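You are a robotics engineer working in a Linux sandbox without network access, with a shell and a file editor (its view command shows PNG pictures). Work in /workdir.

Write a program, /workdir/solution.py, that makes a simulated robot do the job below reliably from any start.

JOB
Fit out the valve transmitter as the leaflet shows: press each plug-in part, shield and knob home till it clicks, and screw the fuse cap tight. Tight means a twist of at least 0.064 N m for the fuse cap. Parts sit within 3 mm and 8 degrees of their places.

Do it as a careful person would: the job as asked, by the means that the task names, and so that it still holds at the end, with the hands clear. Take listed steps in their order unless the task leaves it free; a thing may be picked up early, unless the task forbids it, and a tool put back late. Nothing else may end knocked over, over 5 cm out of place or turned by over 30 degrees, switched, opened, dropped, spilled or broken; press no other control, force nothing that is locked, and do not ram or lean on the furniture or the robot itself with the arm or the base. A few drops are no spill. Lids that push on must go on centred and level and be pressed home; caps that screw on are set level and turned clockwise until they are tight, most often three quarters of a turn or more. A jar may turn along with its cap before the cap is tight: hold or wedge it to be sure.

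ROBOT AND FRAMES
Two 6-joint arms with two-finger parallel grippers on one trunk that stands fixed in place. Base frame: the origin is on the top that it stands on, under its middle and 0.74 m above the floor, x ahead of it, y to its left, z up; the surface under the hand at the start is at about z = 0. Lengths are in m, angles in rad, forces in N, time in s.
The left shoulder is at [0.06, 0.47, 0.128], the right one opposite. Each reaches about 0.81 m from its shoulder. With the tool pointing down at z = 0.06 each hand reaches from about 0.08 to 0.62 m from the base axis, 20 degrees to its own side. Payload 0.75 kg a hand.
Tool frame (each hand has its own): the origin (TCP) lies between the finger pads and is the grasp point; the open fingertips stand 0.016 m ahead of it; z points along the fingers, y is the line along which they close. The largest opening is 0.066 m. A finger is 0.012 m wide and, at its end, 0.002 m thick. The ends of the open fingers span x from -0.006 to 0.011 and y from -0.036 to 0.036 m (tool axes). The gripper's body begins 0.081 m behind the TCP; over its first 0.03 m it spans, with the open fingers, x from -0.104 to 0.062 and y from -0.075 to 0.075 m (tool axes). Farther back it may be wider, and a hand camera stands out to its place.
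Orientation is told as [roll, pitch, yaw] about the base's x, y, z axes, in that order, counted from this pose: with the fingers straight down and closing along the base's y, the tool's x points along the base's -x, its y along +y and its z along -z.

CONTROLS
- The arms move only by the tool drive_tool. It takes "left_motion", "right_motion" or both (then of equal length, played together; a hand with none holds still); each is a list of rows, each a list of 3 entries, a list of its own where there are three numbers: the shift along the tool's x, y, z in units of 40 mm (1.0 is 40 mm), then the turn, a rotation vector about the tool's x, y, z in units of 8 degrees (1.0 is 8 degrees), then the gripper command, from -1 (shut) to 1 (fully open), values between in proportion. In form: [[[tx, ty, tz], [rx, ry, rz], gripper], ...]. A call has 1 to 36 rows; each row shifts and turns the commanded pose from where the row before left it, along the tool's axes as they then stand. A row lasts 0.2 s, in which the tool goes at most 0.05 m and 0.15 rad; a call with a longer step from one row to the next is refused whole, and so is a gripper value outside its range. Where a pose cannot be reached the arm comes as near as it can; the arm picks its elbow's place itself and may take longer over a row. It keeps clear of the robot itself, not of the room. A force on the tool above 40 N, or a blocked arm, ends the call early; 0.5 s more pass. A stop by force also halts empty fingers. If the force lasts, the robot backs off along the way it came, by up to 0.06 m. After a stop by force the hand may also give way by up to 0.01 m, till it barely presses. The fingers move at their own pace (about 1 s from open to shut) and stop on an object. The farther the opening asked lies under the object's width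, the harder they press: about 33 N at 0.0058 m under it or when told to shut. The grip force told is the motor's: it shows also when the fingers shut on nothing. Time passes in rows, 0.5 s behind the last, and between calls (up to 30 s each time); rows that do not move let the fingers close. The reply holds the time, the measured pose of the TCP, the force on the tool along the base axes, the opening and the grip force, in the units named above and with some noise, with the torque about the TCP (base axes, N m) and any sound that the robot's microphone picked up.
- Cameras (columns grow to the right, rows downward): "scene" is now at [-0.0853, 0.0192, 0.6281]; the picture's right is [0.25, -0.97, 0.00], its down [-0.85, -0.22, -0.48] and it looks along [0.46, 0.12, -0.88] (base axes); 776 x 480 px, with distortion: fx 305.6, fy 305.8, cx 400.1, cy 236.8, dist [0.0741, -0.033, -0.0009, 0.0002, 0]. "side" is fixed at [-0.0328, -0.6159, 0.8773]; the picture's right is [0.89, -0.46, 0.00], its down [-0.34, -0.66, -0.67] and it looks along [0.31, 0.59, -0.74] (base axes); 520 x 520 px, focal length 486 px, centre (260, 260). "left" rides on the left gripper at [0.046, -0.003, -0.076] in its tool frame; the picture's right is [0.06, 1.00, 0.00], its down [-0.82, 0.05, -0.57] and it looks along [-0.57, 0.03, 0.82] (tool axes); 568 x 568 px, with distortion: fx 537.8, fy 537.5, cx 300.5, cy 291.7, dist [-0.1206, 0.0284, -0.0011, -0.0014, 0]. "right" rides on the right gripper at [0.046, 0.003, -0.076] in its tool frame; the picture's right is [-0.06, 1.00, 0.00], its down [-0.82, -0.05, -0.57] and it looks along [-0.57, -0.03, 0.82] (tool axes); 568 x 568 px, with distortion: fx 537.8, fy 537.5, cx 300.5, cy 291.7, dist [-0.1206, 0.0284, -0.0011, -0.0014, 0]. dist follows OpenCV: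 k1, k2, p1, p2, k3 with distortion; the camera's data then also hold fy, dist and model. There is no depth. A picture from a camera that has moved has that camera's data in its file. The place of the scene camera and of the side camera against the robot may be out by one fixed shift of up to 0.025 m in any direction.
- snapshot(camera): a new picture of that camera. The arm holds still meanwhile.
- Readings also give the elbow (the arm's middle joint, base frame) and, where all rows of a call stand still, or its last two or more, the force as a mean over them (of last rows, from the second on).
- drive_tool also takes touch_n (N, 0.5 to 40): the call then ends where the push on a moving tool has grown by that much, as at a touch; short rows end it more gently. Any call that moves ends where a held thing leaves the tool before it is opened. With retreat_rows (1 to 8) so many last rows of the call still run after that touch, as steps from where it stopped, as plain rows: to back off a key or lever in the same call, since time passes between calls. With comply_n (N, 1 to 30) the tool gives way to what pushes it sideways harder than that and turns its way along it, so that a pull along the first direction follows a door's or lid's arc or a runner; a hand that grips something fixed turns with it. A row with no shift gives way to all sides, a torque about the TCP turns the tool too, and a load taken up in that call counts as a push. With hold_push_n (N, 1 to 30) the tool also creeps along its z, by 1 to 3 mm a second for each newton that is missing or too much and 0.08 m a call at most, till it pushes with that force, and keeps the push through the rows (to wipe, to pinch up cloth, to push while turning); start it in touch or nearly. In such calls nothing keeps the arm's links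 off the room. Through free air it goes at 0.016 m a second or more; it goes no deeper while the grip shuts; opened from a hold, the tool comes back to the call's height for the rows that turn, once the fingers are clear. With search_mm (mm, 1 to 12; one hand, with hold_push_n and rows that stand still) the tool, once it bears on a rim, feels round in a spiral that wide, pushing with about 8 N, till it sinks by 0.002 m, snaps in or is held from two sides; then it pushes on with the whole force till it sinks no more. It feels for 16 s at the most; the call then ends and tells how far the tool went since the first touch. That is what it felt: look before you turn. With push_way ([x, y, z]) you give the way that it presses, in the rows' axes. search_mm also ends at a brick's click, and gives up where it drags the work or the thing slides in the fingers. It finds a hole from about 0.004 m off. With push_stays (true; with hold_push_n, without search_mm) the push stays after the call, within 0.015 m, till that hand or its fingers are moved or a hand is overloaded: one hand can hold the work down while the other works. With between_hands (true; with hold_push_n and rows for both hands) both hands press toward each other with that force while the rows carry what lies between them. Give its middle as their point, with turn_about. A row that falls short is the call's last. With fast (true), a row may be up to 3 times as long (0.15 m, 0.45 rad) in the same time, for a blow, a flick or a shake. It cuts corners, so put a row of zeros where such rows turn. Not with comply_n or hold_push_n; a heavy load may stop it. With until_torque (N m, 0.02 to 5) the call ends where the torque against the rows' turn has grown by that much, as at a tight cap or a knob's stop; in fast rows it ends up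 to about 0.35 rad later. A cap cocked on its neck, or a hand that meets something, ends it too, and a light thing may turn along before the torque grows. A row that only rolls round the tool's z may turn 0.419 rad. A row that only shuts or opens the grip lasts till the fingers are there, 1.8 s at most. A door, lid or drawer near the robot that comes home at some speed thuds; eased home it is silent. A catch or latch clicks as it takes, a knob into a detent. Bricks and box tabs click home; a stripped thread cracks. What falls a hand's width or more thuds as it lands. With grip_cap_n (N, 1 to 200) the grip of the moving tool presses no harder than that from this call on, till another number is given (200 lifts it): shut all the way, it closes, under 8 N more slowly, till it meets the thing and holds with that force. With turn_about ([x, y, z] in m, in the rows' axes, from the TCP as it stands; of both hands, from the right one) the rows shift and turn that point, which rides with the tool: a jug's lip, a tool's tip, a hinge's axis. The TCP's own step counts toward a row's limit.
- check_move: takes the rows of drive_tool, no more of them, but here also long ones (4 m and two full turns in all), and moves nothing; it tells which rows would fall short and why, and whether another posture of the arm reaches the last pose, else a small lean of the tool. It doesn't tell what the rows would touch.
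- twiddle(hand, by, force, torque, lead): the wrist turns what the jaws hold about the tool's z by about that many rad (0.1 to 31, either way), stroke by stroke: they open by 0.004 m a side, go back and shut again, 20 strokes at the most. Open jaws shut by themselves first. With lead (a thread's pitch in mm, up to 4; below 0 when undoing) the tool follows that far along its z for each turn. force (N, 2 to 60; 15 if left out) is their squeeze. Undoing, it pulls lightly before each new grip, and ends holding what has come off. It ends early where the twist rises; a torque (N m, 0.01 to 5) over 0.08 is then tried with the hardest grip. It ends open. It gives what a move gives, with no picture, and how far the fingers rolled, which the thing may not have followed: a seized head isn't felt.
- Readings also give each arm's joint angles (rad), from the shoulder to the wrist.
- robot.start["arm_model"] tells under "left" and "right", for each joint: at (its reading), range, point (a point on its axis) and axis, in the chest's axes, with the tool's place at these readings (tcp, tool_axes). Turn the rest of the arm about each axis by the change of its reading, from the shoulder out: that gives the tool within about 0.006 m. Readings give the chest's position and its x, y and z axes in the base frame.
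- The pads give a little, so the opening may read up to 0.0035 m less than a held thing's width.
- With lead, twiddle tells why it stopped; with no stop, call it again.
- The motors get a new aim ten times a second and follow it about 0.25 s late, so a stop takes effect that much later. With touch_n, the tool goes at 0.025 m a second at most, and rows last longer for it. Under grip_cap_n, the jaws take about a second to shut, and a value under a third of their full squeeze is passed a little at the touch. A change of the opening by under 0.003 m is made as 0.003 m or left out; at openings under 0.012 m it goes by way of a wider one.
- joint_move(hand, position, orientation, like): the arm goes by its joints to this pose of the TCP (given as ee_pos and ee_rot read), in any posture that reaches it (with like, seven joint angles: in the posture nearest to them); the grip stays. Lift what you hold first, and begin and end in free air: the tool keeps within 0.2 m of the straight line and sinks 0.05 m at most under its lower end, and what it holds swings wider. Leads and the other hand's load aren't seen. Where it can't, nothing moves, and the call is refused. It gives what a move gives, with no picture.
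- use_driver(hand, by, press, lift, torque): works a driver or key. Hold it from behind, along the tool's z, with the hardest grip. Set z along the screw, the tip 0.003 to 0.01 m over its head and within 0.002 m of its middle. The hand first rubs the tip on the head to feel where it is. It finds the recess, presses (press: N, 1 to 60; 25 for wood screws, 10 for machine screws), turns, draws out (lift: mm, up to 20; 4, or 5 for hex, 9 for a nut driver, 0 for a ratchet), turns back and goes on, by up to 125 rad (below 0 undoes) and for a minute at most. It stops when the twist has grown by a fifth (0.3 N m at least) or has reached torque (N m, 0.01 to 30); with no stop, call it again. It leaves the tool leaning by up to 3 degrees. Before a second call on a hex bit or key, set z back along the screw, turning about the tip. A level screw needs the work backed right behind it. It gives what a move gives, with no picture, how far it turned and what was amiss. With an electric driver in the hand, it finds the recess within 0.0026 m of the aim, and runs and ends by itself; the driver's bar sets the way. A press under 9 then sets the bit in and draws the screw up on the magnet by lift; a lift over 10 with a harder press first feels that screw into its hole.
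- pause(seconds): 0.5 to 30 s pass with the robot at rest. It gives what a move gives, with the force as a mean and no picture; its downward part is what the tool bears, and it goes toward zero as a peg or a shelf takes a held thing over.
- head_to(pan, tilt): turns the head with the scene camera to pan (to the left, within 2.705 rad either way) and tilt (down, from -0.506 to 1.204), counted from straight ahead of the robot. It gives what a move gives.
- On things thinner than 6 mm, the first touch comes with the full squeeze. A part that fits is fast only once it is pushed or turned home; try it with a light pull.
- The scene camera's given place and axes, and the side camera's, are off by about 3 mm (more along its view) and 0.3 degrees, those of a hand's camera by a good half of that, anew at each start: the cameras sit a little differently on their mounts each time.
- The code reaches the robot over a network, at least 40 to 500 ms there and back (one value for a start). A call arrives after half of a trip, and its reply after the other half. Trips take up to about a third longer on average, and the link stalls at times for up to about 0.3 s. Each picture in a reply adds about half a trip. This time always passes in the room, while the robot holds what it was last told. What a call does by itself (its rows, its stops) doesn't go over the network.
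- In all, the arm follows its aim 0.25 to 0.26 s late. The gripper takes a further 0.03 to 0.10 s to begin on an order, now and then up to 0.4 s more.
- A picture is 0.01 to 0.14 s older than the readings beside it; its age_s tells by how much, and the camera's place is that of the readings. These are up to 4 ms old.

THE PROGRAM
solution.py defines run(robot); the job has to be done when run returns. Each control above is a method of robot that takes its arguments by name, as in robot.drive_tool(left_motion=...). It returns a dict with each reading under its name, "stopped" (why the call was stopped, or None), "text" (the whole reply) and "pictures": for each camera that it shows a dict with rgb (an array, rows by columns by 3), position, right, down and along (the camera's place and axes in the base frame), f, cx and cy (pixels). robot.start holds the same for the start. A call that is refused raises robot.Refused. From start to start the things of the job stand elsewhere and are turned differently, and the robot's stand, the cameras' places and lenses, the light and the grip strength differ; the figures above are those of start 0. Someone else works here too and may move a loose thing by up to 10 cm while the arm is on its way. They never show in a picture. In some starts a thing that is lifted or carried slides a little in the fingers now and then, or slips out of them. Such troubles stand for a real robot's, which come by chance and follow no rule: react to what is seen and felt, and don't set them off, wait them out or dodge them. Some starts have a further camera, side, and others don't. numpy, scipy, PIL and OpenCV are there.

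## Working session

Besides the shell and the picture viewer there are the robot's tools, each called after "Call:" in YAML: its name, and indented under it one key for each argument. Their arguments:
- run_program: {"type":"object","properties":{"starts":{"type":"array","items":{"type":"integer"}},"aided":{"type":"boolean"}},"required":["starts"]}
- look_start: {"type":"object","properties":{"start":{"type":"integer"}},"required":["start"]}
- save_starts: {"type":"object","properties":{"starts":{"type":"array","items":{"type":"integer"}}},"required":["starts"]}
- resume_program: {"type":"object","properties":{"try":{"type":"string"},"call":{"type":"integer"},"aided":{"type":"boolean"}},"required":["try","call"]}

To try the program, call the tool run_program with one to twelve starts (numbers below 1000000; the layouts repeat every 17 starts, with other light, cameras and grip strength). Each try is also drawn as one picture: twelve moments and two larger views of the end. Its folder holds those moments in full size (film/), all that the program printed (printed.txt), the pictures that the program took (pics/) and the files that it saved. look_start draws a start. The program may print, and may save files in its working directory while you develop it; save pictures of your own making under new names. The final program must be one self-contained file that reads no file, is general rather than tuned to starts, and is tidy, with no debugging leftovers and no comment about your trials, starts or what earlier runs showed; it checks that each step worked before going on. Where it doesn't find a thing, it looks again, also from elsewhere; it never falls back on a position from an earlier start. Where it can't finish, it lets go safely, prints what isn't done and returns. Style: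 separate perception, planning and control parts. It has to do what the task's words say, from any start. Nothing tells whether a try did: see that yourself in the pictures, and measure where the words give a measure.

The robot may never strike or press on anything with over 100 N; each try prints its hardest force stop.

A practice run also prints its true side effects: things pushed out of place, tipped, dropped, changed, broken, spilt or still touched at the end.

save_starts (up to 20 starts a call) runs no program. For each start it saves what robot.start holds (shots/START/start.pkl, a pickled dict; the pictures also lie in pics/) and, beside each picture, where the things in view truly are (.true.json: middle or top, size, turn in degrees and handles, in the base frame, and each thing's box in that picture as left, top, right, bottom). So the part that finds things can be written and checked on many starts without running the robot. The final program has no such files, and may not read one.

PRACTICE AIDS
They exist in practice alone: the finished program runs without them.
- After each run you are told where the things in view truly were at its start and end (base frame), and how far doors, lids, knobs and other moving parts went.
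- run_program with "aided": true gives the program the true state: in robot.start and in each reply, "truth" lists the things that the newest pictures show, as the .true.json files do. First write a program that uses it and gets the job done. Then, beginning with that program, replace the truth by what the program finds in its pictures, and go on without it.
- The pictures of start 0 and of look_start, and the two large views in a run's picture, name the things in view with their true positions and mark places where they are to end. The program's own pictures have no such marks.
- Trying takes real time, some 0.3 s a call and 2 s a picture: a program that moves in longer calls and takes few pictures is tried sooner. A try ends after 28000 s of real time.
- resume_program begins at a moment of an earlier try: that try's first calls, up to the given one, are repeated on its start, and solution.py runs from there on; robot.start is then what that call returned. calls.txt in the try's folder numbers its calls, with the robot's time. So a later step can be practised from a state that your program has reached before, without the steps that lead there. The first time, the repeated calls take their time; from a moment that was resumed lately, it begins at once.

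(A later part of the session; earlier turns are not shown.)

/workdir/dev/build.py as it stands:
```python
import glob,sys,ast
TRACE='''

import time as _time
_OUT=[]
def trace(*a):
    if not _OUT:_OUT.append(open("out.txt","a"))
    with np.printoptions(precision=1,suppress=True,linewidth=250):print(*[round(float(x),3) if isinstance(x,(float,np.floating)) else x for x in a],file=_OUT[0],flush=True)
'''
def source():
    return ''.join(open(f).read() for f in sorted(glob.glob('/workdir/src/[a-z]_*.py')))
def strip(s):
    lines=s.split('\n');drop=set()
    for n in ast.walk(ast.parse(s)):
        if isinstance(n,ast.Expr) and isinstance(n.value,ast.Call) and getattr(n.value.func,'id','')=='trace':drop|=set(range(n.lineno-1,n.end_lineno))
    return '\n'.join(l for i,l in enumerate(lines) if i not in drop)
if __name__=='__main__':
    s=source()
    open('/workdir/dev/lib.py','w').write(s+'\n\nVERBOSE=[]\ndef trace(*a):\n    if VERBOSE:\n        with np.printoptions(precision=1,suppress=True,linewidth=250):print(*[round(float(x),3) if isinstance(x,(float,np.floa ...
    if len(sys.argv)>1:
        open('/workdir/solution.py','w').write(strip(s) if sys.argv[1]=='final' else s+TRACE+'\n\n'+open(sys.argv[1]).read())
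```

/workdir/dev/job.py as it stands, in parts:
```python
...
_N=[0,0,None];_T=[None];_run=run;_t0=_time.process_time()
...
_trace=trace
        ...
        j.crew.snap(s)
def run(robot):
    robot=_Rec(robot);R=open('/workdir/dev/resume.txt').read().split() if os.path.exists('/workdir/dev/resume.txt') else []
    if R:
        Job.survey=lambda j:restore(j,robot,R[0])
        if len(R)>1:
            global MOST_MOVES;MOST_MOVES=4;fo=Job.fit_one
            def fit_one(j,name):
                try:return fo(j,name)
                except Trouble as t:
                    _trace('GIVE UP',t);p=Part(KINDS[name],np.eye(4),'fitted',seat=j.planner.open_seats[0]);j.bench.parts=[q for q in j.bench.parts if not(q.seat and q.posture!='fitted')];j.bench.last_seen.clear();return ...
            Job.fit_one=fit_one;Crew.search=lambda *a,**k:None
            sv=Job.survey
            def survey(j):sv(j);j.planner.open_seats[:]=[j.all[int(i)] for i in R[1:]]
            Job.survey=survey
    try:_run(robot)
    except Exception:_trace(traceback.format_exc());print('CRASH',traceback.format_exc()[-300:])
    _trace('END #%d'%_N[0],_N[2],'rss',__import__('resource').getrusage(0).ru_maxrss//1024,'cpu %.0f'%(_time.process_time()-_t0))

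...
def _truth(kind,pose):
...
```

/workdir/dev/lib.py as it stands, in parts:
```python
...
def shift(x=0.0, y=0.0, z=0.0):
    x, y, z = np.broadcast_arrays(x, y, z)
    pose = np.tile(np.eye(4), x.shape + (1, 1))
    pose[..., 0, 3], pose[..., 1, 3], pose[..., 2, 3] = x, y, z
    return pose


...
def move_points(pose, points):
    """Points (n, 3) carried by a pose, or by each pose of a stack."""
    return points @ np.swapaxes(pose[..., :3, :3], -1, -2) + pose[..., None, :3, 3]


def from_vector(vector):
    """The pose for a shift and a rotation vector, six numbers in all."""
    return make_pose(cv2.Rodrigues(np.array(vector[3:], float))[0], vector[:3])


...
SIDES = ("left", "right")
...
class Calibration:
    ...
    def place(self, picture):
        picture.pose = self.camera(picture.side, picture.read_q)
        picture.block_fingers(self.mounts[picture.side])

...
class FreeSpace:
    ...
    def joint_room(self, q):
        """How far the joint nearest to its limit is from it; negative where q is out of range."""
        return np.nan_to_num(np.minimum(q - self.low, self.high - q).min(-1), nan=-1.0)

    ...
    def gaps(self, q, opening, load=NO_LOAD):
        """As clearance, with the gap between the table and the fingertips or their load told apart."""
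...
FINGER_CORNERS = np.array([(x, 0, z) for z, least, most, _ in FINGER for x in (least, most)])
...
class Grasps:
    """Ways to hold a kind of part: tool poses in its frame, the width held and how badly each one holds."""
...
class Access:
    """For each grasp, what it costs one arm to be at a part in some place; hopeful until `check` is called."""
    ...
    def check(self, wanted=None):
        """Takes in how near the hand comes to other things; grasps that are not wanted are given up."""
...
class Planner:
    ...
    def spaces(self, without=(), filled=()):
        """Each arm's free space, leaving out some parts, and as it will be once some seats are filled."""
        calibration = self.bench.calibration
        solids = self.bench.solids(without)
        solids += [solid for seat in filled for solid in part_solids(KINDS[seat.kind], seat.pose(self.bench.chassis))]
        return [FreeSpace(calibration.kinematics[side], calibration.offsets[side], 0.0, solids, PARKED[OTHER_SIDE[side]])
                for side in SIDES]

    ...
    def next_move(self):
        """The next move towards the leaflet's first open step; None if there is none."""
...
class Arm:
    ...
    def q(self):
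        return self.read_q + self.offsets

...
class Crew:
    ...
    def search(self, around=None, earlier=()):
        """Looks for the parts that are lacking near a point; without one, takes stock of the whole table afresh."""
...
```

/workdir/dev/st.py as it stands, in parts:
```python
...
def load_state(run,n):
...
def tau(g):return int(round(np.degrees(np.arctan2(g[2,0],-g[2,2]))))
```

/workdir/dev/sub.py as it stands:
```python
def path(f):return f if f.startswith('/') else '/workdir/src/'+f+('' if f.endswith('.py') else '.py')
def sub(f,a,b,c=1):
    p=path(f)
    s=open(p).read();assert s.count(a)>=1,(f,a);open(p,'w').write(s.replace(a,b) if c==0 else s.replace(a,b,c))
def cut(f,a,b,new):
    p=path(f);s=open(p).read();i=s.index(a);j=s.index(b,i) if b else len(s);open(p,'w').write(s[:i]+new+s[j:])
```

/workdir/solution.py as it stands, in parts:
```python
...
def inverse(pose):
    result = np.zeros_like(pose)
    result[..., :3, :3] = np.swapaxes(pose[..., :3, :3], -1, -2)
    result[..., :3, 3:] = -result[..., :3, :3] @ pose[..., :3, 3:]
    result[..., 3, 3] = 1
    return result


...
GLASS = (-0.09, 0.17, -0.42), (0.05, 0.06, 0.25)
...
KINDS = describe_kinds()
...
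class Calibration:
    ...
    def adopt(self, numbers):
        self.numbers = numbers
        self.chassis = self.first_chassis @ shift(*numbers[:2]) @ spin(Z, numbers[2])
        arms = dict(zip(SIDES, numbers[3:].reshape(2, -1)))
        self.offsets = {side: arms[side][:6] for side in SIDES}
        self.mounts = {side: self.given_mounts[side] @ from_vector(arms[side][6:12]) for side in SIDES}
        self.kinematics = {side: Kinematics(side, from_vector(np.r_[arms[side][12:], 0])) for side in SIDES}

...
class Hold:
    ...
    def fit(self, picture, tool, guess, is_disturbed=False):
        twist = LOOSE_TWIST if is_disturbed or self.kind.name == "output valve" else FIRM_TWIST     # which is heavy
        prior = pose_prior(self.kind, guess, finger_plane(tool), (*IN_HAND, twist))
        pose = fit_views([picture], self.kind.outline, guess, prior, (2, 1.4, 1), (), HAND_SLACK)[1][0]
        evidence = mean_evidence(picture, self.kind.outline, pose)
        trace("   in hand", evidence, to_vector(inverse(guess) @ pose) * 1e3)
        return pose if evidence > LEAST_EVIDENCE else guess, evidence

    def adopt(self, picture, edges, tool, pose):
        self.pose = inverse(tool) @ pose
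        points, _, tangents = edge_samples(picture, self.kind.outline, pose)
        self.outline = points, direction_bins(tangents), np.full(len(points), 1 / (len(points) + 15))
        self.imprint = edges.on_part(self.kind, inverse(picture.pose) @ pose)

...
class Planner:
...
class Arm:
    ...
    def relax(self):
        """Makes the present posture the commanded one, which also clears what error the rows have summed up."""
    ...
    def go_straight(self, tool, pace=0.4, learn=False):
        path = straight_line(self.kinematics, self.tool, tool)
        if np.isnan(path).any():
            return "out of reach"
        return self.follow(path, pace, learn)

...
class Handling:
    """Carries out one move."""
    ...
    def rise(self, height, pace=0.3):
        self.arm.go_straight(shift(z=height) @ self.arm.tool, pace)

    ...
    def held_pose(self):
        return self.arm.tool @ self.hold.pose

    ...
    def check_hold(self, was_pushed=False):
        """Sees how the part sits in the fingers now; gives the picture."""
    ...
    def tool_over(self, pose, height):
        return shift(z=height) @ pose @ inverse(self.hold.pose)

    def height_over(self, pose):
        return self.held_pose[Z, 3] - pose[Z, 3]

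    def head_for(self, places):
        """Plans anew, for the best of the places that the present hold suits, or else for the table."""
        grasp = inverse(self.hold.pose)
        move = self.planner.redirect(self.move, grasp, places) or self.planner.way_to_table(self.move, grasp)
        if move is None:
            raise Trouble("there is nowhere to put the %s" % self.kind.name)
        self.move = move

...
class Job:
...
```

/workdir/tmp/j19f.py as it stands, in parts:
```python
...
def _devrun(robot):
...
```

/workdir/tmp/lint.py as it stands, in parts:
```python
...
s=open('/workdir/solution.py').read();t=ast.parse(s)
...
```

```bash
cd /workdir && cat src/o_grasps.py; cat dev/st.py; awk '/^STEP 5/{f=1} f' runs/055_start361/out.txt | grep -E "^MOVE|ADAPT|in hand|slide|shut" | cut -c1-170 | sed 's/  */ /g' | sed -n 3,22p
```

```text
# ======================================================================
# Planning: how to hold a part
# ======================================================================

FINGER_CORNERS = np.array([(x, 0, z) for z, least, most, _ in FINGER for x in (least, most)])
LEAST_GAP = 0.0008
LEAST_RISE = 0.036
# How a fingertip may be set beside a part, least and most: its height as a share of the part's, the gap between them,
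# how far it is off the line of the push, and the tool's turn, roll and tilt.
TOUCH_RANGE = np.array([(0.3, 0.002, -0.3, -np.pi, -0.7, -1.0), (0.85, 0.008, 0.3, np.pi, 0.7, 1.0)])


def pad_points(step=0.001, border=0.0015):
    """Points on the part of a finger's face that can be relied on to hold."""
    heights = np.arange(FINGER[0, 0] - border, -0.012, -step)
    least, most = (np.interp(-heights, -FINGER[:, 0], FINGER[:, column]) for column in (1, 2))
    return np.array([(x, 0, z) for z, a, b in zip(heights, least, most) for x in np.arange(a + border, b - border, step)])


PAD = pad_points()


@dataclass
class Grasps:
    """Ways to hold a kind of part: tool poses in its frame, the width held and how badly each one holds."""
    poses: np.ndarray
    widths: np.ndarray
    costs: np.ndarray
    press_costs: np.ndarray     # how badly it suits pressing the part home


def hold_costs(kind, across, poses):
    """How badly the pads hold in each tool pose, and how far they are off the axis; across is the half width there."""
    bottom, top, _ = HOLDS[kind.name]
    pads = move_points(poses, PAD) / MM
    touch = (np.abs(pads[..., X]) < (1.0 if kind.is_round else across - 1)) & (pads[..., Z] > bottom) & (pads[..., Z] < top)
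    count = touch.sum(1) + 1e-9
    centre = (pads * touch[..., None]).sum(1) / count[:, None]
    lever = (np.linalg.norm(pads - centre[:, None], axis=2) * touch).sum(1) / count
    costs = 6 / np.clip(lever, 0.1, 4.5) + 0.02 * np.abs(centre[:, Z] - 0.6 * kind.height)
    return np.where(lever > 1.2, costs, np.inf), np.abs(centre[:, X])


@functools.cache
def grasps_of(name):
    """For each tilt of the tool and each height on the part, the best hold, and the best that spares a table under it."""
    kind, rows = KINDS[name], []
    heights = np.arange(-12, kind.height + 14, max(2.5, kind.height / 10))
    x, z = np.meshgrid(np.arange(-18, 18.1), heights)
    for way, width in enumerate(HOLDS[name][2][:1 if kind.half[X] == kind.half[Y] else 2]):
        for tilt in np.arange(-145, 146, 5) * DEG:
            poses = shift(x.ravel() * MM, 0, z.ravel() * MM) @ spin(Y, tilt) @ FINGERS_DOWN
            costs, off_axis = hold_costs(kind, kind.half[way], poses)
            for ledge in part_solids(kind, np.eye(4))[1:]:
                costs[ledge.distance(move_points(poses, FINGER_CORNERS + (0, width / 2 * MM, 0))).min(1) < 0.004] = np.inf
            merits = (costs + 0.25 * off_axis).reshape(x.shape)
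            beyond = (-np.sign(tilt + 1e-9) * move_points(poses, FINGER_CORNERS)[..., X] / MM).max(1)
            sparing = np.where(beyond.reshape(x.shape) < kind.half[way] - 1.5, merits, np.inf)
            chosen = {row * x.shape[1] + table[row].argmin() for table in (merits, sparing)
                      for row in range(len(heights)) if table[row].min() < 5.5}
            rows += [(spin(Z, way * np.pi / 2) @ poses[i], width * MM, costs[i] + 0.1 * off_axis[i],
                      0.15 * off_axis[i] + 0.3 * (tilt / (60 * DEG)) ** 2) for i in sorted(chosen)]
    return Grasps(*(np.array(column) for column in zip(*rows)))


def fingertip_poses():
    """Tool poses, tilted by various amounts, with the lowest edge of the fingertips at the origin; and the tilts."""
    tilts = np.arange(-50, 51, 10) * DEG
    poses = spin(Y, tilts) @ FINGERS_DOWN
    tips = np.array([(0, 0, FINGER[0, 0]), (FINGER[0, 2], 0, FINGER[0, 0])])
    touching = np.where(tilts[:, None] == 0, tips.mean(0), tips[move_points(poses, tips)[..., Z].argmin(1)])
    return poses @ shift(*-touching.T), tilts


def presses_of(kind):
    """Ways to set the fingertips on top of a part in its seat."""
    height, opening = PRESSES[kind.name]
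    poses, tilts = fingertip_poses()
    return Grasps(shift(z=height * MM) @ poses, np.full(len(tilts), opening * MM), 2 * tilts ** 2, 2 * tilts ** 2)


def touches_of(part, run, choices, aside):
    """Tool poses with a fingertip beside a part that is to be pushed; aside is which open finger it is, 0 for shut ones."""
    height, gap, askew, turn, roll, tilt = choices.T
    ways = spin(Z, askew)[:, :3, :3] @ unit(run)
    spots = part.middle * (1, 1, 0) + 2 * part.middle[Z] * height[:, None] * UP - 0.08 * ways
    for _ in range(8):
        spots += ways * (np.min([solid.distance(spots) for solid in part.solids()], axis=0) - gap)[:, None]
    tip = shift(FINGER[0, 1:3].mean(), aside * (FULL_OPENING + FINGER[0, 3]) / 2, FINGER[0, 0])
    return shift(*spots.T) @ spin(Z, turn) @ spin(X, roll) @ spin(Y, tilt) @ FINGERS_DOWN @ inverse(tip)


def pinches_of(part, opening):
    """Tool poses with the fingertips low beside a standing part, also more askew than will do for lifting it."""
    grid = np.meshgrid(np.arange(0, 360, 4) * DEG, np.linspace(-0.4, 0.4, 11), np.arange(-55, 56, 5) * DEG)
    turn, roll, tilt = (values.ravel() for values in grid)
    pad, balls = shift(FINGER[0, 1:3].mean(), 0, FINGER[0, 0] - 0.005), finger_balls(opening)
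    tools = spin(Z, turn) @ spin(X, roll) @ spin(Y, tilt) @ FINGERS_DOWN @ inverse(pad)
    lowest = (move_points(tools, balls[:, :3])[..., Z] - balls[:, 3]).min(1)
    return shift(*part.middle[:2], 0.0025 - lowest) @ tools


def lifted(tools, height, is_pinch):
    """Tool poses on the way up from a push, which is straight up, or from a pinch, which is back along the fingers."""
    return tools @ shift(z=height / tools[..., Z, Z]) if is_pinch else shift(z=height) @ tools


def setback_costs(side, tools, setbacks):
    """What speaks against tool poses that are like those at which something went wrong."""
    unlike = [np.linalg.norm((tools - tool)[:, :3] * (3, 3, 3, 25), axis=(1, 2))
              for its_side, tool in setbacks if its_side == side]
    return 5 * np.exp(-np.square(unlike)).sum(0)


def like_turns(kind, finely=False):
    """The turns about its axis that leave a part looking the same."""
    count = (48 if finely else 24) if kind.is_round else 4 if kind.half[X] == kind.half[Y] else 2
    return spin(Z, np.arange(count) * 2 * np.pi / count)


@dataclass(eq=False)
class Place:
    """Somewhere that a part is, or may be put."""
    pose: np.ndarray
    posture: str
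    lift: float = 0.0           # how far the part has to rise to be free
    lowest: float = -1.0        # the least height on the part that the fingers may reach down to
    cost: float = 0.0
    slant: float = 0.1          # how far from level the fingers may close
    seat: Seat = None


@dataclass
class Stance:
    """An arm at a part: the part's pose, turned about its axis to suit, and how to come and go."""
    pose: np.ndarray
    opening: float
    rise: float
    way: np.ndarray     # the shift for each unit of height: straight up, unless that leads too near the arm's foot

    def raised(self, tool, height=None):
        return shift(*self.way * (self.rise if height is None else height)) @ tool


class Access:
    """For each grasp, what it costs one arm to be at a part in some place; hopeful until `check` is called."""

    def __init__(self, space, kind, place, grasps, setbacks=()):
        self.space, self.grasps, self.checked = space, grasps, False
        self.turned = place.pose @ like_turns(kind, place.posture == "lying")
        closing, pointing = (grasps.poses[:, :3, axis] @ self.turned[:, Z, :3].T for axis in (Y, Z))
        corners = move_points(grasps.poses, FINGER_CORNERS)
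        usable = (np.abs(closing) < place.slant) & (pointing < 0.05) & (corners[..., Z].min(1) > place.lowest)[:, None]
        self.grasp, self.turn = np.nonzero(usable)
        tools = self.turned[self.turn] @ grasps.poses[self.grasp]
        top = max(solid.pose[Z, 3] + solid.extent[Z] for solid in part_solids(kind, place.pose))
        tips = move_points(tools, FINGER_CORNERS[:6])[..., Z].min(1, initial=np.inf)
        self.rises = np.maximum(top - tips + 0.012, max(place.lift + 0.016, LEAST_RISE))
        outward, level = (tools[:, :3, 3] - SHOULDER[space.side]) * (1, 1, 0), unit(np.cross(tools[:, :3, Y], UP))
        lean = np.clip((0.17 - np.linalg.norm(outward, axis=1)) / 0.05, 0, 0.8) * (level * unit(outward)).sum(1)
        self.ways = UP + lean[:, None] * level
        self.q = space.kinematics.joints(tools)
        above = space.kinematics.joints(shift(*self.ways.T * self.rises) @ tools)
        room = np.minimum(space.joint_room(self.q), space.joint_room(above))
        if lean.any():
            room = np.minimum(room, 12 * np.minimum(space.guard_gap(above), space.guard_gap((self.q + above) / 2)))
        q = np.nan_to_num(self.q, nan=1.0)
        costs = 0.1 / np.maximum(room, 1e-3) + 8 * closing[usable] ** 2 + 0.15 * q[:, 3] ** 2 + 0.03 * q[:, 5] ** 2
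        costs += 0.3 / np.maximum(q[:, 2] - 0.2, 0.05) ** 2 + setback_costs(space.side, tools, setbacks)
        self.choices = np.where(room > 0.025, costs, np.inf)
        self.openings = np.zeros(len(costs))
        self.costs = self.least(self.choices + 0.6)

    def least(self, choices):
        costs = np.full(len(self.grasps.costs), np.inf)
        np.minimum.at(costs, self.grasp, choices)
        return costs

    def check(self, wanted=None):
        """Takes in how near the hand comes to other things; grasps that are not wanted are given up."""
        left = np.isfinite(self.choices) & (True if wanted is None else wanted[self.grasp])
        tightness = np.full(len(left), np.inf)
        widths = self.grasps.widths[self.grasp]
        for width, (spare, penalty) in itertools.product(np.unique(widths), ((0.016, 0), (0.008, 1), (0.005, 3))):
            index = np.flatnonzero(left & (widths == width))
            gap, tip_gap = self.space.gaps(self.q[index], width + spare)
            cost = np.where((gap > LEAST_GAP) & (tip_gap > LEAST_GAP), penalty + 0.008 / np.maximum(gap, 1e-4), np.inf)
            self.openings[index[cost < tightness[index]]] = width + spare
            tightness[index] = np.minimum(tightness[index], cost)
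            left[index] = (cost > penalty + 2.5) & (gap > -0.006) & (tip_gap > -0.003)
        self.choices = self.choices + tightness
        self.costs, self.checked = self.least(self.choices), True

    def stance(self, grasp):
        best = np.where(self.grasp == grasp, self.choices, np.inf).argmin()
        return Stance(self.turned[self.turn[best]], self.openings[best], self.rises[best], self.ways[best])
from lib import *
import lib,pickle,sys,time
import pics
np.set_printoptions(precision=3,suppress=True,linewidth=200)
def load_state(run,n):
    d=pickle.load(open(f'/workdir/runs/{run}/state{n}.pkl','rb'))
    b=Bench();b.calibration=Calibration(d['mounts'],d['first']);b.calibration.adopt(d['numbers']);b.leaflet=d['leaflet'];b.surveyed=True;b.table_colours=d['table']
    b.parts=[Part(KINDS[p[0]],*p[1:]) for p in d['parts']]
    pl=Planner(b);O=pl.open_seats
    for p in b.parts:
        if p.posture=='fitted':
            p.seat=min((s for s in O if s.kind==p.kind.name),key=lambda s:np.linalg.norm((s.pose(b.chassis)-p.pose)[:3,3]));O.remove(p.seat)
    return b,pl,d
def tau(g):return int(round(np.degrees(np.arctan2(g[2,0],-g[2,2]))))
MOVE #310 t=820.3 small valve lying [ 496.1 -272.7 10.4] right tau 40 [10. 0. 30.9] -> fitted [292.7 57.7 56.5] cost 12.956 37.0 37.0 cpu 166
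 shut 19.3 21.0 [-0.6 -0.8 -0.3] [-0. -0.9 0.4]
 in hand 0.379 [ 0.1 -0.1 -0.1 -0.5 0.3 0. ]
 in hand 0.421 [ 0.2 0. 2. -2.9 -0.2 -0. ]
 slide 0.0 [0. 0.] 0.186 0.186 0.203 down [0.8 0.6]
 in hand 0.368 [ 0.5 -0. 1.6 -1.6 0.7 -0. ]
 ADAPT [-2.3 -0.1 3.2 -3.6 -3.7 -2.7]
 slide 0.0 [0. 0.] 0.188 0.188 0.188 down [0.8 0.6]
 in hand 0.395 [-0.2 0. 0.9 -2.5 0.8 -0. ]
MOVE #337 t=889.7 small valve lying [ 388.4 -520.9 10.5] right tau 40 [10. 0. 30.9] -> fitted [292.7 57.7 56.5] cost 12.841 37.0 37.0 cpu 176
MOVE #344 t=907.1 small valve lying [ 388.5 -516.5 10.7] right tau 40 [10. 0. 30.9] -> fitted [292.7 57.7 56.5] cost 12.857 37.0 37.0 cpu 181
 shut 19.3 21.0 [-0.6 0.6 -0.2] [-0.4 0.4 -0.1]
 in hand 0.372 [-0.4 -0.1 1.5 -2.8 -1.4 0. ]
 in hand 0.378 [-0.4 -0.1 1.5 -2.6 -1.5 0. ]
 slide 0.0 [0. 0.] 0.22 0.22 0.22 down [0.8 0.6]
 in hand 0.336 [ 0.2 -0. 1.1 -1.5 -1.2 0. ]
 ADAPT [-2. -0. 2.2 -3.2 3.3 -2.7]
 slide 0.0 [0. 0.] 0.356 0.356 0.356 down [0.8 0.6]
 in hand 0.357 [ 0.2 -0. 0.7 -2.9 -0.2 -0. ]
MOVE #366 t=951.4 small valve lying [ 388.3 -520. 10.5] right tau 40 [10. 0. 30.9] -> fitted [292.7 57.7 56.5] cost 12.841 37.0 37.0 cpu 188
```

```bash
cd /workdir/dev && export OMP_NUM_THREADS=1 OPENBLAS_NUM_THREADS=1 && cat > t90.py <<'EOF'
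from st import *
b,pl,d=load_state('055_start361',5)
m=pl.next_move();print(m.part.kind.name,m.side,tau(m.grasp),m.grasp[:3,3]*1e3,m.cost,m.pick_cost)
sp=pl.spaces([m.part])[SIDES.index(m.side)]
for dz,dx in((0,0),(1,-1),(2,-2),(3.2,-2.3),(3,0),(0,-2.3),(-3,0),(0,2.3)):
    g=m.grasp@from_vector(np.array([dx,0,dz,0,0,0])*1e-3) if 'from_vector' in globals() else m.grasp@shift(dx*1e-3,0,dz*1e-3)
    G=Grasps(g[None],np.array([m.width]),np.zeros(1),np.zeros(1))
    a=Access(sp,m.part.kind,m.place,G);n=len(a.grasp);pre=a.choices.copy();a.check()
    print(dz,dx,'usable',n,'hopeful',np.isfinite(pre).sum(),pre.min(initial=99),'checked',a.costs,'lowest corner',move_points(g,FINGER_CORNERS)[:,2].min()*1e3,m.place.lowest*1e3)
    if n:
        ok=np.isfinite(pre);print('   ',[np.round(np.array(x)*1e3,1) for x in sp.gaps(a.q[ok],m.width+0.016)],np.round(sp.joint_room(a.q[ok]),2))
EOF
python t90.py
```

```text
small valve right 45 [11.    0.   30.93] 14.549648587757098 3.1005237800344467
0 0 usable 24 hopeful 8 0.6577126221043077 checked [4.273] lowest corner 15.37365081389596 12.5
    [array([  8. ,   8. , -12.3, -20.1, -23. , -23. , -23. , -23. ]), array([72.3, 72.3, 72.3, 72.3, 72.3, 72.3, 72.3, 72.3])] [0.03 0.03 0.05 0.27 0.36 0.41 0.41 0.2 ]
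1 -1 usable 24 hopeful 7 0.657682515890972 checked [4.407] lowest corner 13.959437251522866 12.5
    [array([  7. , -12.3, -20.1, -24.4, -24.4, -24.4, -24.4]), array([70.9, 70.9, 70.9, 70.9, 70.9, 70.9, 70.9])] [0.03 0.05 0.27 0.36 0.41 0.41 0.2 ]
2 -2 usable 24 hopeful 7 0.657666446376125 checked [4.548] lowest corner 12.54522368914977 12.5
    [array([  6.3,  -7.3, -20.1, -25.8, -25.8, -25.8, -25.8]), array([69.5, 69.5, 69.5, 69.5, 69.5, 69.5, 69.5])] [0.03 0.04 0.26 0.36 0.41 0.41 0.2 ]
3.2 -2.3 usable 0 hopeful 0 99.0 checked [inf] lowest corner 11.48456351736995 12.5
3 0 usable 24 hopeful 7 0.6620786495253026 checked [4.346] lowest corner 13.252330470336318 12.5
    [array([  6.4,  -6.7, -22.2, -25.1, -25.1, -24.8, -25.1]), array([70.2, 70.2, 70.2, 70.2, 70.2, 70.2, 70.2])] [0.04 0.05 0.27 0.36 0.4  0.41 0.2 ]
0 -2.3 usable 24 hopeful 7 0.6543518228421211 checked [4.535] lowest corner 13.7473052171669 12.5
    [array([  7.2, -11. , -18.5, -24.6, -24.6, -24.6, -24.6]), array([70.7, 70.7, 70.7, 70.7, 70.7, 70.7, 70.7])] [0.03 0.04 0.27 0.37 0.41 0.41 0.2 ]
-3 0 usable 24 hopeful 8 0.6534204535536066 checked [4.282] lowest corner 17.494971157455602 12.5
    [array([  9.9,   9.9, -10.5, -18. , -20.8, -20.8, -20.8, -20.8]), array([74.4, 74.4, 74.4, 74.4, 74.4, 74.4, 74.4, 74.4])] [0.03 0.03 0.05 0.27 0.37 0.41 0.41 0.2 ]
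0 2.3 usable 24 hopeful 8 0.6611609725758183 checked [4.014] lowest corner 16.999996410625016 12.5
    [array([  9. ,   9. , -13.7, -21.3, -21.3, -21.3, -21.3, -21.3]), array([73.9, 73.9, 73.9, 73.9, 73.9, 73.9, 73.9, 73.9])] [0.04 0.03 0.06 0.27 0.36 0.4  0.41 0.2 ]
```

```bash
cd /workdir/dev && export OMP_NUM_THREADS=1 && cat > t91.py <<'EOF'
import sys,re,glob,numpy as np,collections
def vec(s):return np.array([float(x) for x in re.search(r'\[([^\]]*)\]',s).group(1).split()])
R=collections.defaultdict(list)
for f in sorted(glob.glob('/workdir/runs/04[1-9]_start*/out.txt')+glob.glob('/workdir/runs/05[35]_start*/out.txt')):
    k=None
    for l in open(f):
        if l.startswith('MOVE'):
            m=re.search(r't=\S+ (.*?) (lying|racked|standing|upside down|leaning) ',l);k=m.group(1) if '-> fitted' in l else None;H=[];S=[];slid=False;first=True;pre=0
        if not k:continue
        if 'in hand' in l:H.append((float(l.split()[2]),vec(l)))
        if ' slide ' in l and (abs(vec(l)).max()>0 or float(l.split()[1])!=0):slid=True
        if ' sink' in l:S.append((int(l.split()[1]),vec(l)))
        if 'OUTCOME' in l and first:
            first=False
            if not slid and S and len(H)>2:
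                ref=max(H[:2],key=lambda h:h[0]);hs=[ref]+H[2:]
                z=[h[1][2]*(h[0]>0.3) for h in hs]
                zs=[s[1][2] for s in S if s[0]==6]
                if zs:R['crystal' if 'crystal' in k else k].append((z[0],sum(z[1:]),zs[-1],l.split()[1]=='home',f.split('/')[3]))
for k,v in R.items():
    a=np.array([x[:4] for x in v],float);ok=a[:,3]>0
    if k=='small valve':
        for x in sorted(v,key=lambda x:x[0]+x[1])[-14:]:print('   ',np.round(x[:3],1),x[3:])
    a=a[ok]
    if len(a)<5:continue
    c=np.linalg.lstsq(np.c_[a[:,:2],np.ones(len(a))],a[:,2],rcond=None)[0]
    print('%-13s n %3d ref %.2f+-%.2f later %.2f+-%.2f height %.2f+-%.2f slopes'%(k,len(a),a[:,0].mean(),a[:,0].std(),a[:,1].mean(),a[:,1].std(),a[:,2].mean(),a[:,2].std()),c.round(2),'sd without later %.2f, without any %.2f'%((a[:,2]-a[:,1]).std(),(a[:,2]-a[:,1]-a[:,0]).std()))
EOF
python t91.py
```

```text
coil          n  40 ref -0.04+-0.31 later 0.12+-0.50 height 2.88+-1.40 slopes [0.37 0.39 2.85] sd without later 1.41, without any 1.44
output valve  n  88 ref 0.07+-0.49 later 0.23+-0.58 height 1.80+-0.91 slopes [0.01 1.08 1.55] sd without later 0.66, without any 0.80
    [0.6 1.3 3.4] (True, '043_start133')
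    [0.8 1.1 2.1] (True, '042_start109')
    [0.7 1.3 8.3] (False, '055_start361')
    [1.1 1.  2. ] (True, '043_start121')
    [0.6 1.5 3.2] (True, '043_start129')
    [1.1 1.  1.8] (True, '055_start370')
    [0.9 1.3 0.5] (True, '041_start99')
    [1.  1.3 2. ] (True, '055_start358')
    [1.1 1.4 2.3] (True, '043_start132')
    [1.2 1.4 1.6] (True, '047_start137')
    [0.5 2.1 4.5] (True, '053_start354')
    [0.9 1.7 2.7] (True, '055_start364')
    [0.9 2.  3.7] (True, '042_start112')
    [1.2 1.8 7.5] (False, '043_start133')
small valve   n 128 ref 0.21+-0.40 later 0.45+-0.57 height 1.83+-1.05 slopes [0.43 0.54 1.49] sd without later 0.99, without any 1.05
shield        n  81 ref 0.29+-0.42 later 0.15+-0.25 height 1.74+-0.31 slopes [0.09 0.42 1.65] sd without later 0.31, without any 0.55
crystal       n 112 ref -0.19+-0.31 later -0.02+-0.31 height 2.32+-1.26 slopes [0.96 0.69 2.51] sd without later 1.28, without any 1.23
knob          n  74 ref 1.00+-0.39 later 0.25+-0.27 height 1.59+-0.81 slopes [0.7  0.17 0.85] sd without later 0.81, without any 0.81
relay         n  28 ref 0.15+-0.40 later 0.63+-0.45 height 4.93+-0.55 slopes [0.56 0.11 4.78] sd without later 0.65, without any 0.68
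```

```bash
cd /workdir && awk '/^STEP 5/{f=1} f' runs/055_start361/out.txt | grep -E "^MOVE|ADAPT|in hand|slide|sink|hover|OUTCOME|chassis|TROUBLE|let go" | cut -c1-150 | sed 's/  */ /g' | awk '/^MOVE #402/{f=1} f' | head -90; ls runs/055_start361/o0[45]*held* | head -30 | tr '\n' ' '
```

```text
MOVE #402 t=1031.5 small valve lying [ 386.7 -514.7 10.9] right tau 40 [10. 0. 30.9] -> fitted [292.7 57.7 56.5] cost 12.845 37.0 37.0 cpu 206
 in hand 0.329 [-0.3 -0.1 0.1 -1.1 1.4 0. ]
 in hand 0.329 [-0.3 -0.1 0.1 -1.1 1.4 0. ]
 slide 0.0 [0. 0.] 0.225 0.225 0.225 down [0.8 0.6]
 in hand 0.355 [-0.6 0.1 2. -2.7 -0.5 -0. ]
 slide 0.0 [0. 0.] 0.169 0.169 0.169 down [-0.6 0.8]
 in hand 0.433 [ 0.3 -0.1 0.8 -2.1 -0.2 0. ]
 ADAPT [-2.4 0. 1.8 -5.7 -1.1 -2.3]
 slide 0.0 [0. 0.] 0.157 0.157 0.157 down [0.8 0.6]
 in hand 0.38 [ 0.2 0.1 1.1 -1.7 0.6 -0. ]
 let go
MOVE #427 t=1096.6 small valve lying [ 388.3 -521.7 10.5] right tau 40 [10. 0. 30.9] -> fitted [292.7 57.7 56.5] cost 12.841 37.0 37.0 cpu 217
 in hand 0.464 [ 0.9 0.1 0.5 0.9 0.5 -0. ]
 in hand 0.463 [ 0.9 0.1 0.4 0.2 0.4 -0. ]
 slide 0.0 [0. 0.] 0.233 0.233 0.233 down [0.8 0.6]
 in hand 0.448 [ 0.1 -0. 0.6 0. 0.8 0. ]
 slide 0.0 [0. 0.] 0.164 0.164 0.164 down [-0.6 0.8]
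 in hand 0.478 [ 0.1 -0.1 0.3 -1.9 1.3 0. ]
 chassis [-0.5 0.1] 0.785 220
 hover [-0.2 0.5 14.4 0.4 3.5 -4. ]
 sink 0 [-0.5 0.3 9.4 2.5 0. 2.3] [0.5 1.3 0.3]
 sink 0 [-2.1 0.2 7.9 1.6 11.9 0.5] [-1. -1.2 6.4]
 sink 0 [-2.3 0.3 8. -3.1 13.6 0.2] [-2.9 -5.7 2.2]
 sink 3 [-2.1 -0.1 7.9 -3.7 11.5 0.9] [-0.3 -2.1 7.4]
 sink 6 [-2. 0. 7.8 -2.2 11.8 3.6] [ 0.4 1.5 10.3]
 OUTCOME blocked [292.7 57.7 56.5]
 slide 0.0 [0. 0.] 0.225 0.225 0.244 down [-0.6 0.8]
 in hand 0.478 [ 0.6 -0.1 0.9 -0.8 -9.4 0. ]
 chassis [0.1 0.2] 0.769 213
 hover [-0.6 -0.5 13.3 -1. 2.2 -2.7]
 sink 0 [-0.8 -0.4 9.1 -0.7 1.3 -2.1] [1.1 0.3 0.5]
 sink 0 [-2. -0.2 8.8 -1.7 14.4 1. ] [-1.4 -0.5 7.4]
 sink 3 [-1.5 -0.1 9.1 -1.4 9.5 1.3] [-1.2 -1.2 5.6]
 sink 6 [-1.6 -0.1 9. 0.1 9.6 2. ] [1.6 5.3 8.2]
 sink 9 [-1.2 -0. 8.5 -2.8 8.6 4.5] [1.7 3.7 9.9]
 OUTCOME blocked [292.7 57.7 56.5]
 slide 0.0 [0. 0.] 0.315 0.315 0.315 down [-0.6 0.8]
 in hand 0.443 [ 0.6 0. 0.6 -0.8 -12.9 0. ]
 ADAPT [-1.4 0. 3.2 -0.4 22.3 -3.4]
 slide 0.0 [0. 0.] 0.181 0.181 0.181 down [0.7 0.7]
 in hand 0.477 [-0. 0.2 0.7 1.1 -0.3 -0. ]
 let go
MOVE #476 t=1196.9 small valve lying [ 390.3 -521.3 10.5] right tau 40 [10. 0. 30.9] -> fitted [292.7 57.7 56.5] cost 12.84 37.0 37.0 cpu 229
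 in hand 0.451 [ 1.1 -0. 0.2 -1.7 1.1 -0. ]
 in hand 0.455 [ 1. -0. 0.2 -1.6 1.3 -0. ]
 slide 0.0 [0. 0.] 0.251 0.251 0.251 down [0.8 0.6]
 in hand 0.45 [ 0.1 0. 0.5 -1.1 0.9 -0. ]
 slide 0.0 [0. 0.] 0.145 0.145 0.145 down [-0.6 0.8]
 in hand 0.519 [ 0.1 -0.1 0.3 -1.3 0.9 0. ]
 chassis [0. 0.2] 0.793 210
 hover [ 0.7 0.2 13.2 -2.4 1.7 -3.3]
 sink 0 [ 0.7 -0.1 9. -0.7 2.1 1.9] [-1.3 -5.9 -1.8]
 sink 0 [-0.6 -0. 8.7 -1.5 12. -0.7] [-1.2 -3.2 4. ]
 sink 3 [-0.5 -0.1 8.7 -4.5 11. 3.8] [-0.8 -1.2 8.2]
 sink 6 [-0.3 -0.1 8.6 -1.3 9.3 4.4] [ 0.6 -0.9 9.5]
 OUTCOME blocked [292.7 57.7 56.5]
 slide 0.0 [0. 0.] 0.25 0.25 0.25 down [-0.6 0.8]
 in hand 0.498 [ 0.2 -0.2 0.7 -0.8 2.3 0. ]
 chassis [-0.4 -0.3] 0.767 221
 hover [-0.4 -0.2 13.8 -2.3 1.4 1.3]
 sink 0 [-0.5 0.1 9.3 -0.8 4.4 -0.7] [-0.1 -0.2 0.6]
 sink 0 [-1.6 -0.4 9.4 1.5 13.5 -1.7] [-2.1 -2.4 5. ]
 sink 3 [-1.5 -0.6 9.3 0.2 11.6 1.6] [-1.1 -2.8 7.1]
 sink 6 [-1.3 -0.7 9.2 0.3 9.6 2.7] [-0.2 1.2 10.2]
 sink 9 [-1.1 -0.7 9.2 -3.5 10.1 -1.1] [ 1.3 3.2 13.3]
 OUTCOME blocked [292.7 57.7 56.5]
 slide 0.0 [0. 0.] 0.306 0.306 0.317 down [-0.6 0.8]
 in hand 0.481 [ 0.3 -0.1 0.6 -1.4 -3.3 0. ]
 chassis [-0.1 0.2] 0.789 206
 hover [-0.9 -0.1 16.2 -3. 8.1 -0.4]
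 sink 0 [-1.4 0.3 15.6 -0.4 13.4 0.6] [0.9 2.4 0.4]
 sink 3 [-1.2 -0.1 15.7 -1.7 10.4 3.1] [0.8 2.7 6.1]
 sink 6 [-1.3 -0.1 15.7 -1.7 10.2 0.1] [2.9 6.8 7.4]
 sink 9 [-1.3 -0. 15.5 -2.4 10.2 0.7] [ 3.1 9.8 10.3]
 OUTCOME blocked [292.7 57.7 56.5]
 slide 0.0 [0. 0.] 0.328 0.328 0.328 down [-0.6 0.8]
 in hand 0.508 [-0. 0.1 0.5 -1.4 2.1 -0. ]
 ADAPT [-0.8 0.1 3. -4.7 -3.3 -6.3]
 slide 0.0 [0. 0.] 0.149 0.149 0.15 down [0.8 0.6]
 in hand 0.488 [-0.1 0.1 0.2 0.2 0.7 -0. ]
 let go
MOVE #536 t=1313.6 small valve lying [ 387.2 -521. 10.5] right tau 40 [10. 0. 30.9] -> fitted [292.7 57.7 56.5] cost 12.842 37.0 37.0 cpu 242
MOVE #543 t=1331.1 small valve lying [ 387.6 -511.8 10.7] right tau 40 [10. 0. 30.9] -> fitted [292.7 57.7 56.5] cost 12.856 37.0 37.0 cpu 247
 in hand 0.383 [-0.3 -0. 2.1 -1.5 -2. 0. ]
 in hand 0.383 [-0.3 -0. 2.1 -1.5 -2. 0. ]
 slide 0.0 [0. 0.] 0.21 0.21 0.21 down [0.8 0.6]
 in hand 0.385 [ 0.4 0.1 1.4 -2.5 -0.5 -0. ]
 ADAPT [-2.3 -0.2 3.5 -4.2 0.1 -1.2]
 slide 0.0 [0. 0.] 0.341 0.341 0.341 down [0.8 0.6]
 in hand 0.373 [ 0.3 -0. 1.1 -3. 0.5 -0. ]
runs/055_start361/o0415_held.jpg runs/055_start361/o0418_held.jpg runs/055_start361/o0420_held.jpg runs/055_start361/o0441_held.jpg runs/055_start361/o0444_held.jpg runs/055_start361/o0455_held.jpg runs/055_start361/o0467_held.jpg runs/055_start361/o0469_held.jpg runs/055_start361/o0490_held.jpg runs/055_start361/o0493_held.jpg runs/055_start361/o0503_held.jpg runs/055_start361/o0514_held.jpg runs/055_start361/o0527_held.jpg runs/055_start361/o0529_held.jpg runs/055_start361/o0557_held.jpg runs/055_start361/o0559_held.jpg runs/055_start361/o0581_held.jpg runs/055_start361/o0584_held.jpg runs/055_start361/o0594_held.jpg 
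```

```bash
cd /workdir && export OMP_NUM_THREADS=1 OPENBLAS_NUM_THREADS=1 && cat > tmp/e.py <<'EOF'
import sys;sys.path.insert(0,'dev')
from sub import sub
sub('e_parts','''        return self.half[X] != self.half[Y]
''','''        return self.half[X] != self.half[Y]

    @property
    def is_glass(self):
        return any(colour == GLASS for *_, colour in self.colours)
''')
sub('j_hold','''        self.adopt(picture, edges, tool, self.fit(picture, tool, guess, was_pushed or (twist, slide) != unmoved)[0])''',
'''        pose = self.fit(picture, tool, guess, was_pushed or (twist, slide) != unmoved)[0]
        if self.kind.is_glass and (twist, slide) == unmoved:
            pose = pose @ shift(z=-(inverse(guess) @ pose)[Z, 3])     # what shows through it would draw the fit lengthways
        self.adopt(picture, edges, tool, pose)''')
sub('p_routes','''        options = [(Access(space, move.part.kind, place, grasps, self.setbacks), place) for place in places]
''','''        options = [(Access(space, move.part.kind, replace(place, lowest=place.lowest - 0.0015), grasps, self.setbacks), place)
                   for place in places]     # the room that the plan left under the fingers may now be used
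''')
sub('u_handle','''                self.head_for([] if self.move.place.posture == "racked" else [self.move.place])
''','''                planned = self.move
                self.head_for([] if planned.place.posture == "racked" else [planned.place])
                if planned.place.seat and not self.move.place.seat:
                    self.planner.setbacks.append((self.side, planned.end.pose @ planned.grasp))
''')
sub('u_handle','''                # It stays upright in a rack only if it is set down true, which cannot be counted on after a slide.
                planned = self.move
''','''                planned = self.move
                # It stays upright in a rack only if it is set down true, which cannot be counted on after a slide.
''')
sub('u_handle','''if seat and self.kind.is_flat and not is_down and''','''if seat and self.kind.name in SWAYED and not is_down and''')
sub('u_handle','''SWAY = 0.002
''','''SWAY = 0.002
SWAYED = [name for name, kind in KINDS.items() if kind.pins and name != "relay"]
''')
sub('w_job','MOST_MOVES = 16','MOST_MOVES = 24')
EOF
python tmp/e.py && cat > tmp/j20.py <<'EOF'
_rng=np.random.default_rng(int(_time.time()*1e3)%99991)
_sv=Job.survey;_low=Handling.lower_in;_sway=Handling.sway
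def _survey(j):
    _sv(j);b=j.bench;O=j.planner.open_seats
    O[:]=O[:3]+O[5:8]
Job.survey=_survey
Planner.rescue=lambda *a:None
_pa=Planner.put_aside
Planner.put_aside=lambda s,p:_pa(s,p) if p.kind.name in [x.kind for x in s.open_seats] else None
_done=set()
def _lower(h,target,place,rim_force):
    global HOME_FORCE
    if place.seat and place.seat not in _done:
        _done.add(place.seat);keep=HOME_FORCE
        for k in range(5):
            e=_rng.normal(0,0.0008,2) if k!=3 else e;old=k==3
            Handling.sway=(lambda *a:None) if old else _sway
            HOME_FORCE=-1;n=_N[0]
            out=_low(h,shift(*e)@target,place,6);HOME_FORCE=keep
            z=h.height_over(target)
            if out=='home':_trace('TRIAL',h.kind.name,'old' if old else 'new',e*1e3,out,z*1e3,_N[0]-n);Handling.sway=_sway;return out
            h.rise(place.lift+0.016-h.height_over(target),0.2);n=_N[0]-n
            h.check_hold(True);t=_truth(h.kind,h.held_pose)
            _trace('TRIAL',h.kind.name,'old' if old else 'new',e*1e3,out,z*1e3,n,'tilt',t and t[1],np.degrees(np.arccos(h.held_pose[2,2])),t and t[0]*1e3)
            h.arm.go_straight(h.tool_over(target,place.lift+0.016),0.2);h.arm.relax()
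        Handling.sway=_sway
    return _low(h,target,place,rim_force)
Handling.lower_in=_lower
def run(robot):_devrun(robot)
EOF
(sed 's/^def run(robot):$/def _devrun(robot):/' dev/job.py; echo; cat tmp/j20.py) > tmp/j20f.py; python dev/build.py final; python tmp/lint.py; python dev/build.py tmp/j20f.py; grep -c "_devrun" solution.py; python -c "import ast;ast.parse(open('solution.py').read())"; cd dev; python t90.py | head -1
```

```text
attrs never read set()
long 2243 126
3393 lines
2
small valve right 45 [11.    0.   30.93] 14.549648587757098 3.1005237800344467
```

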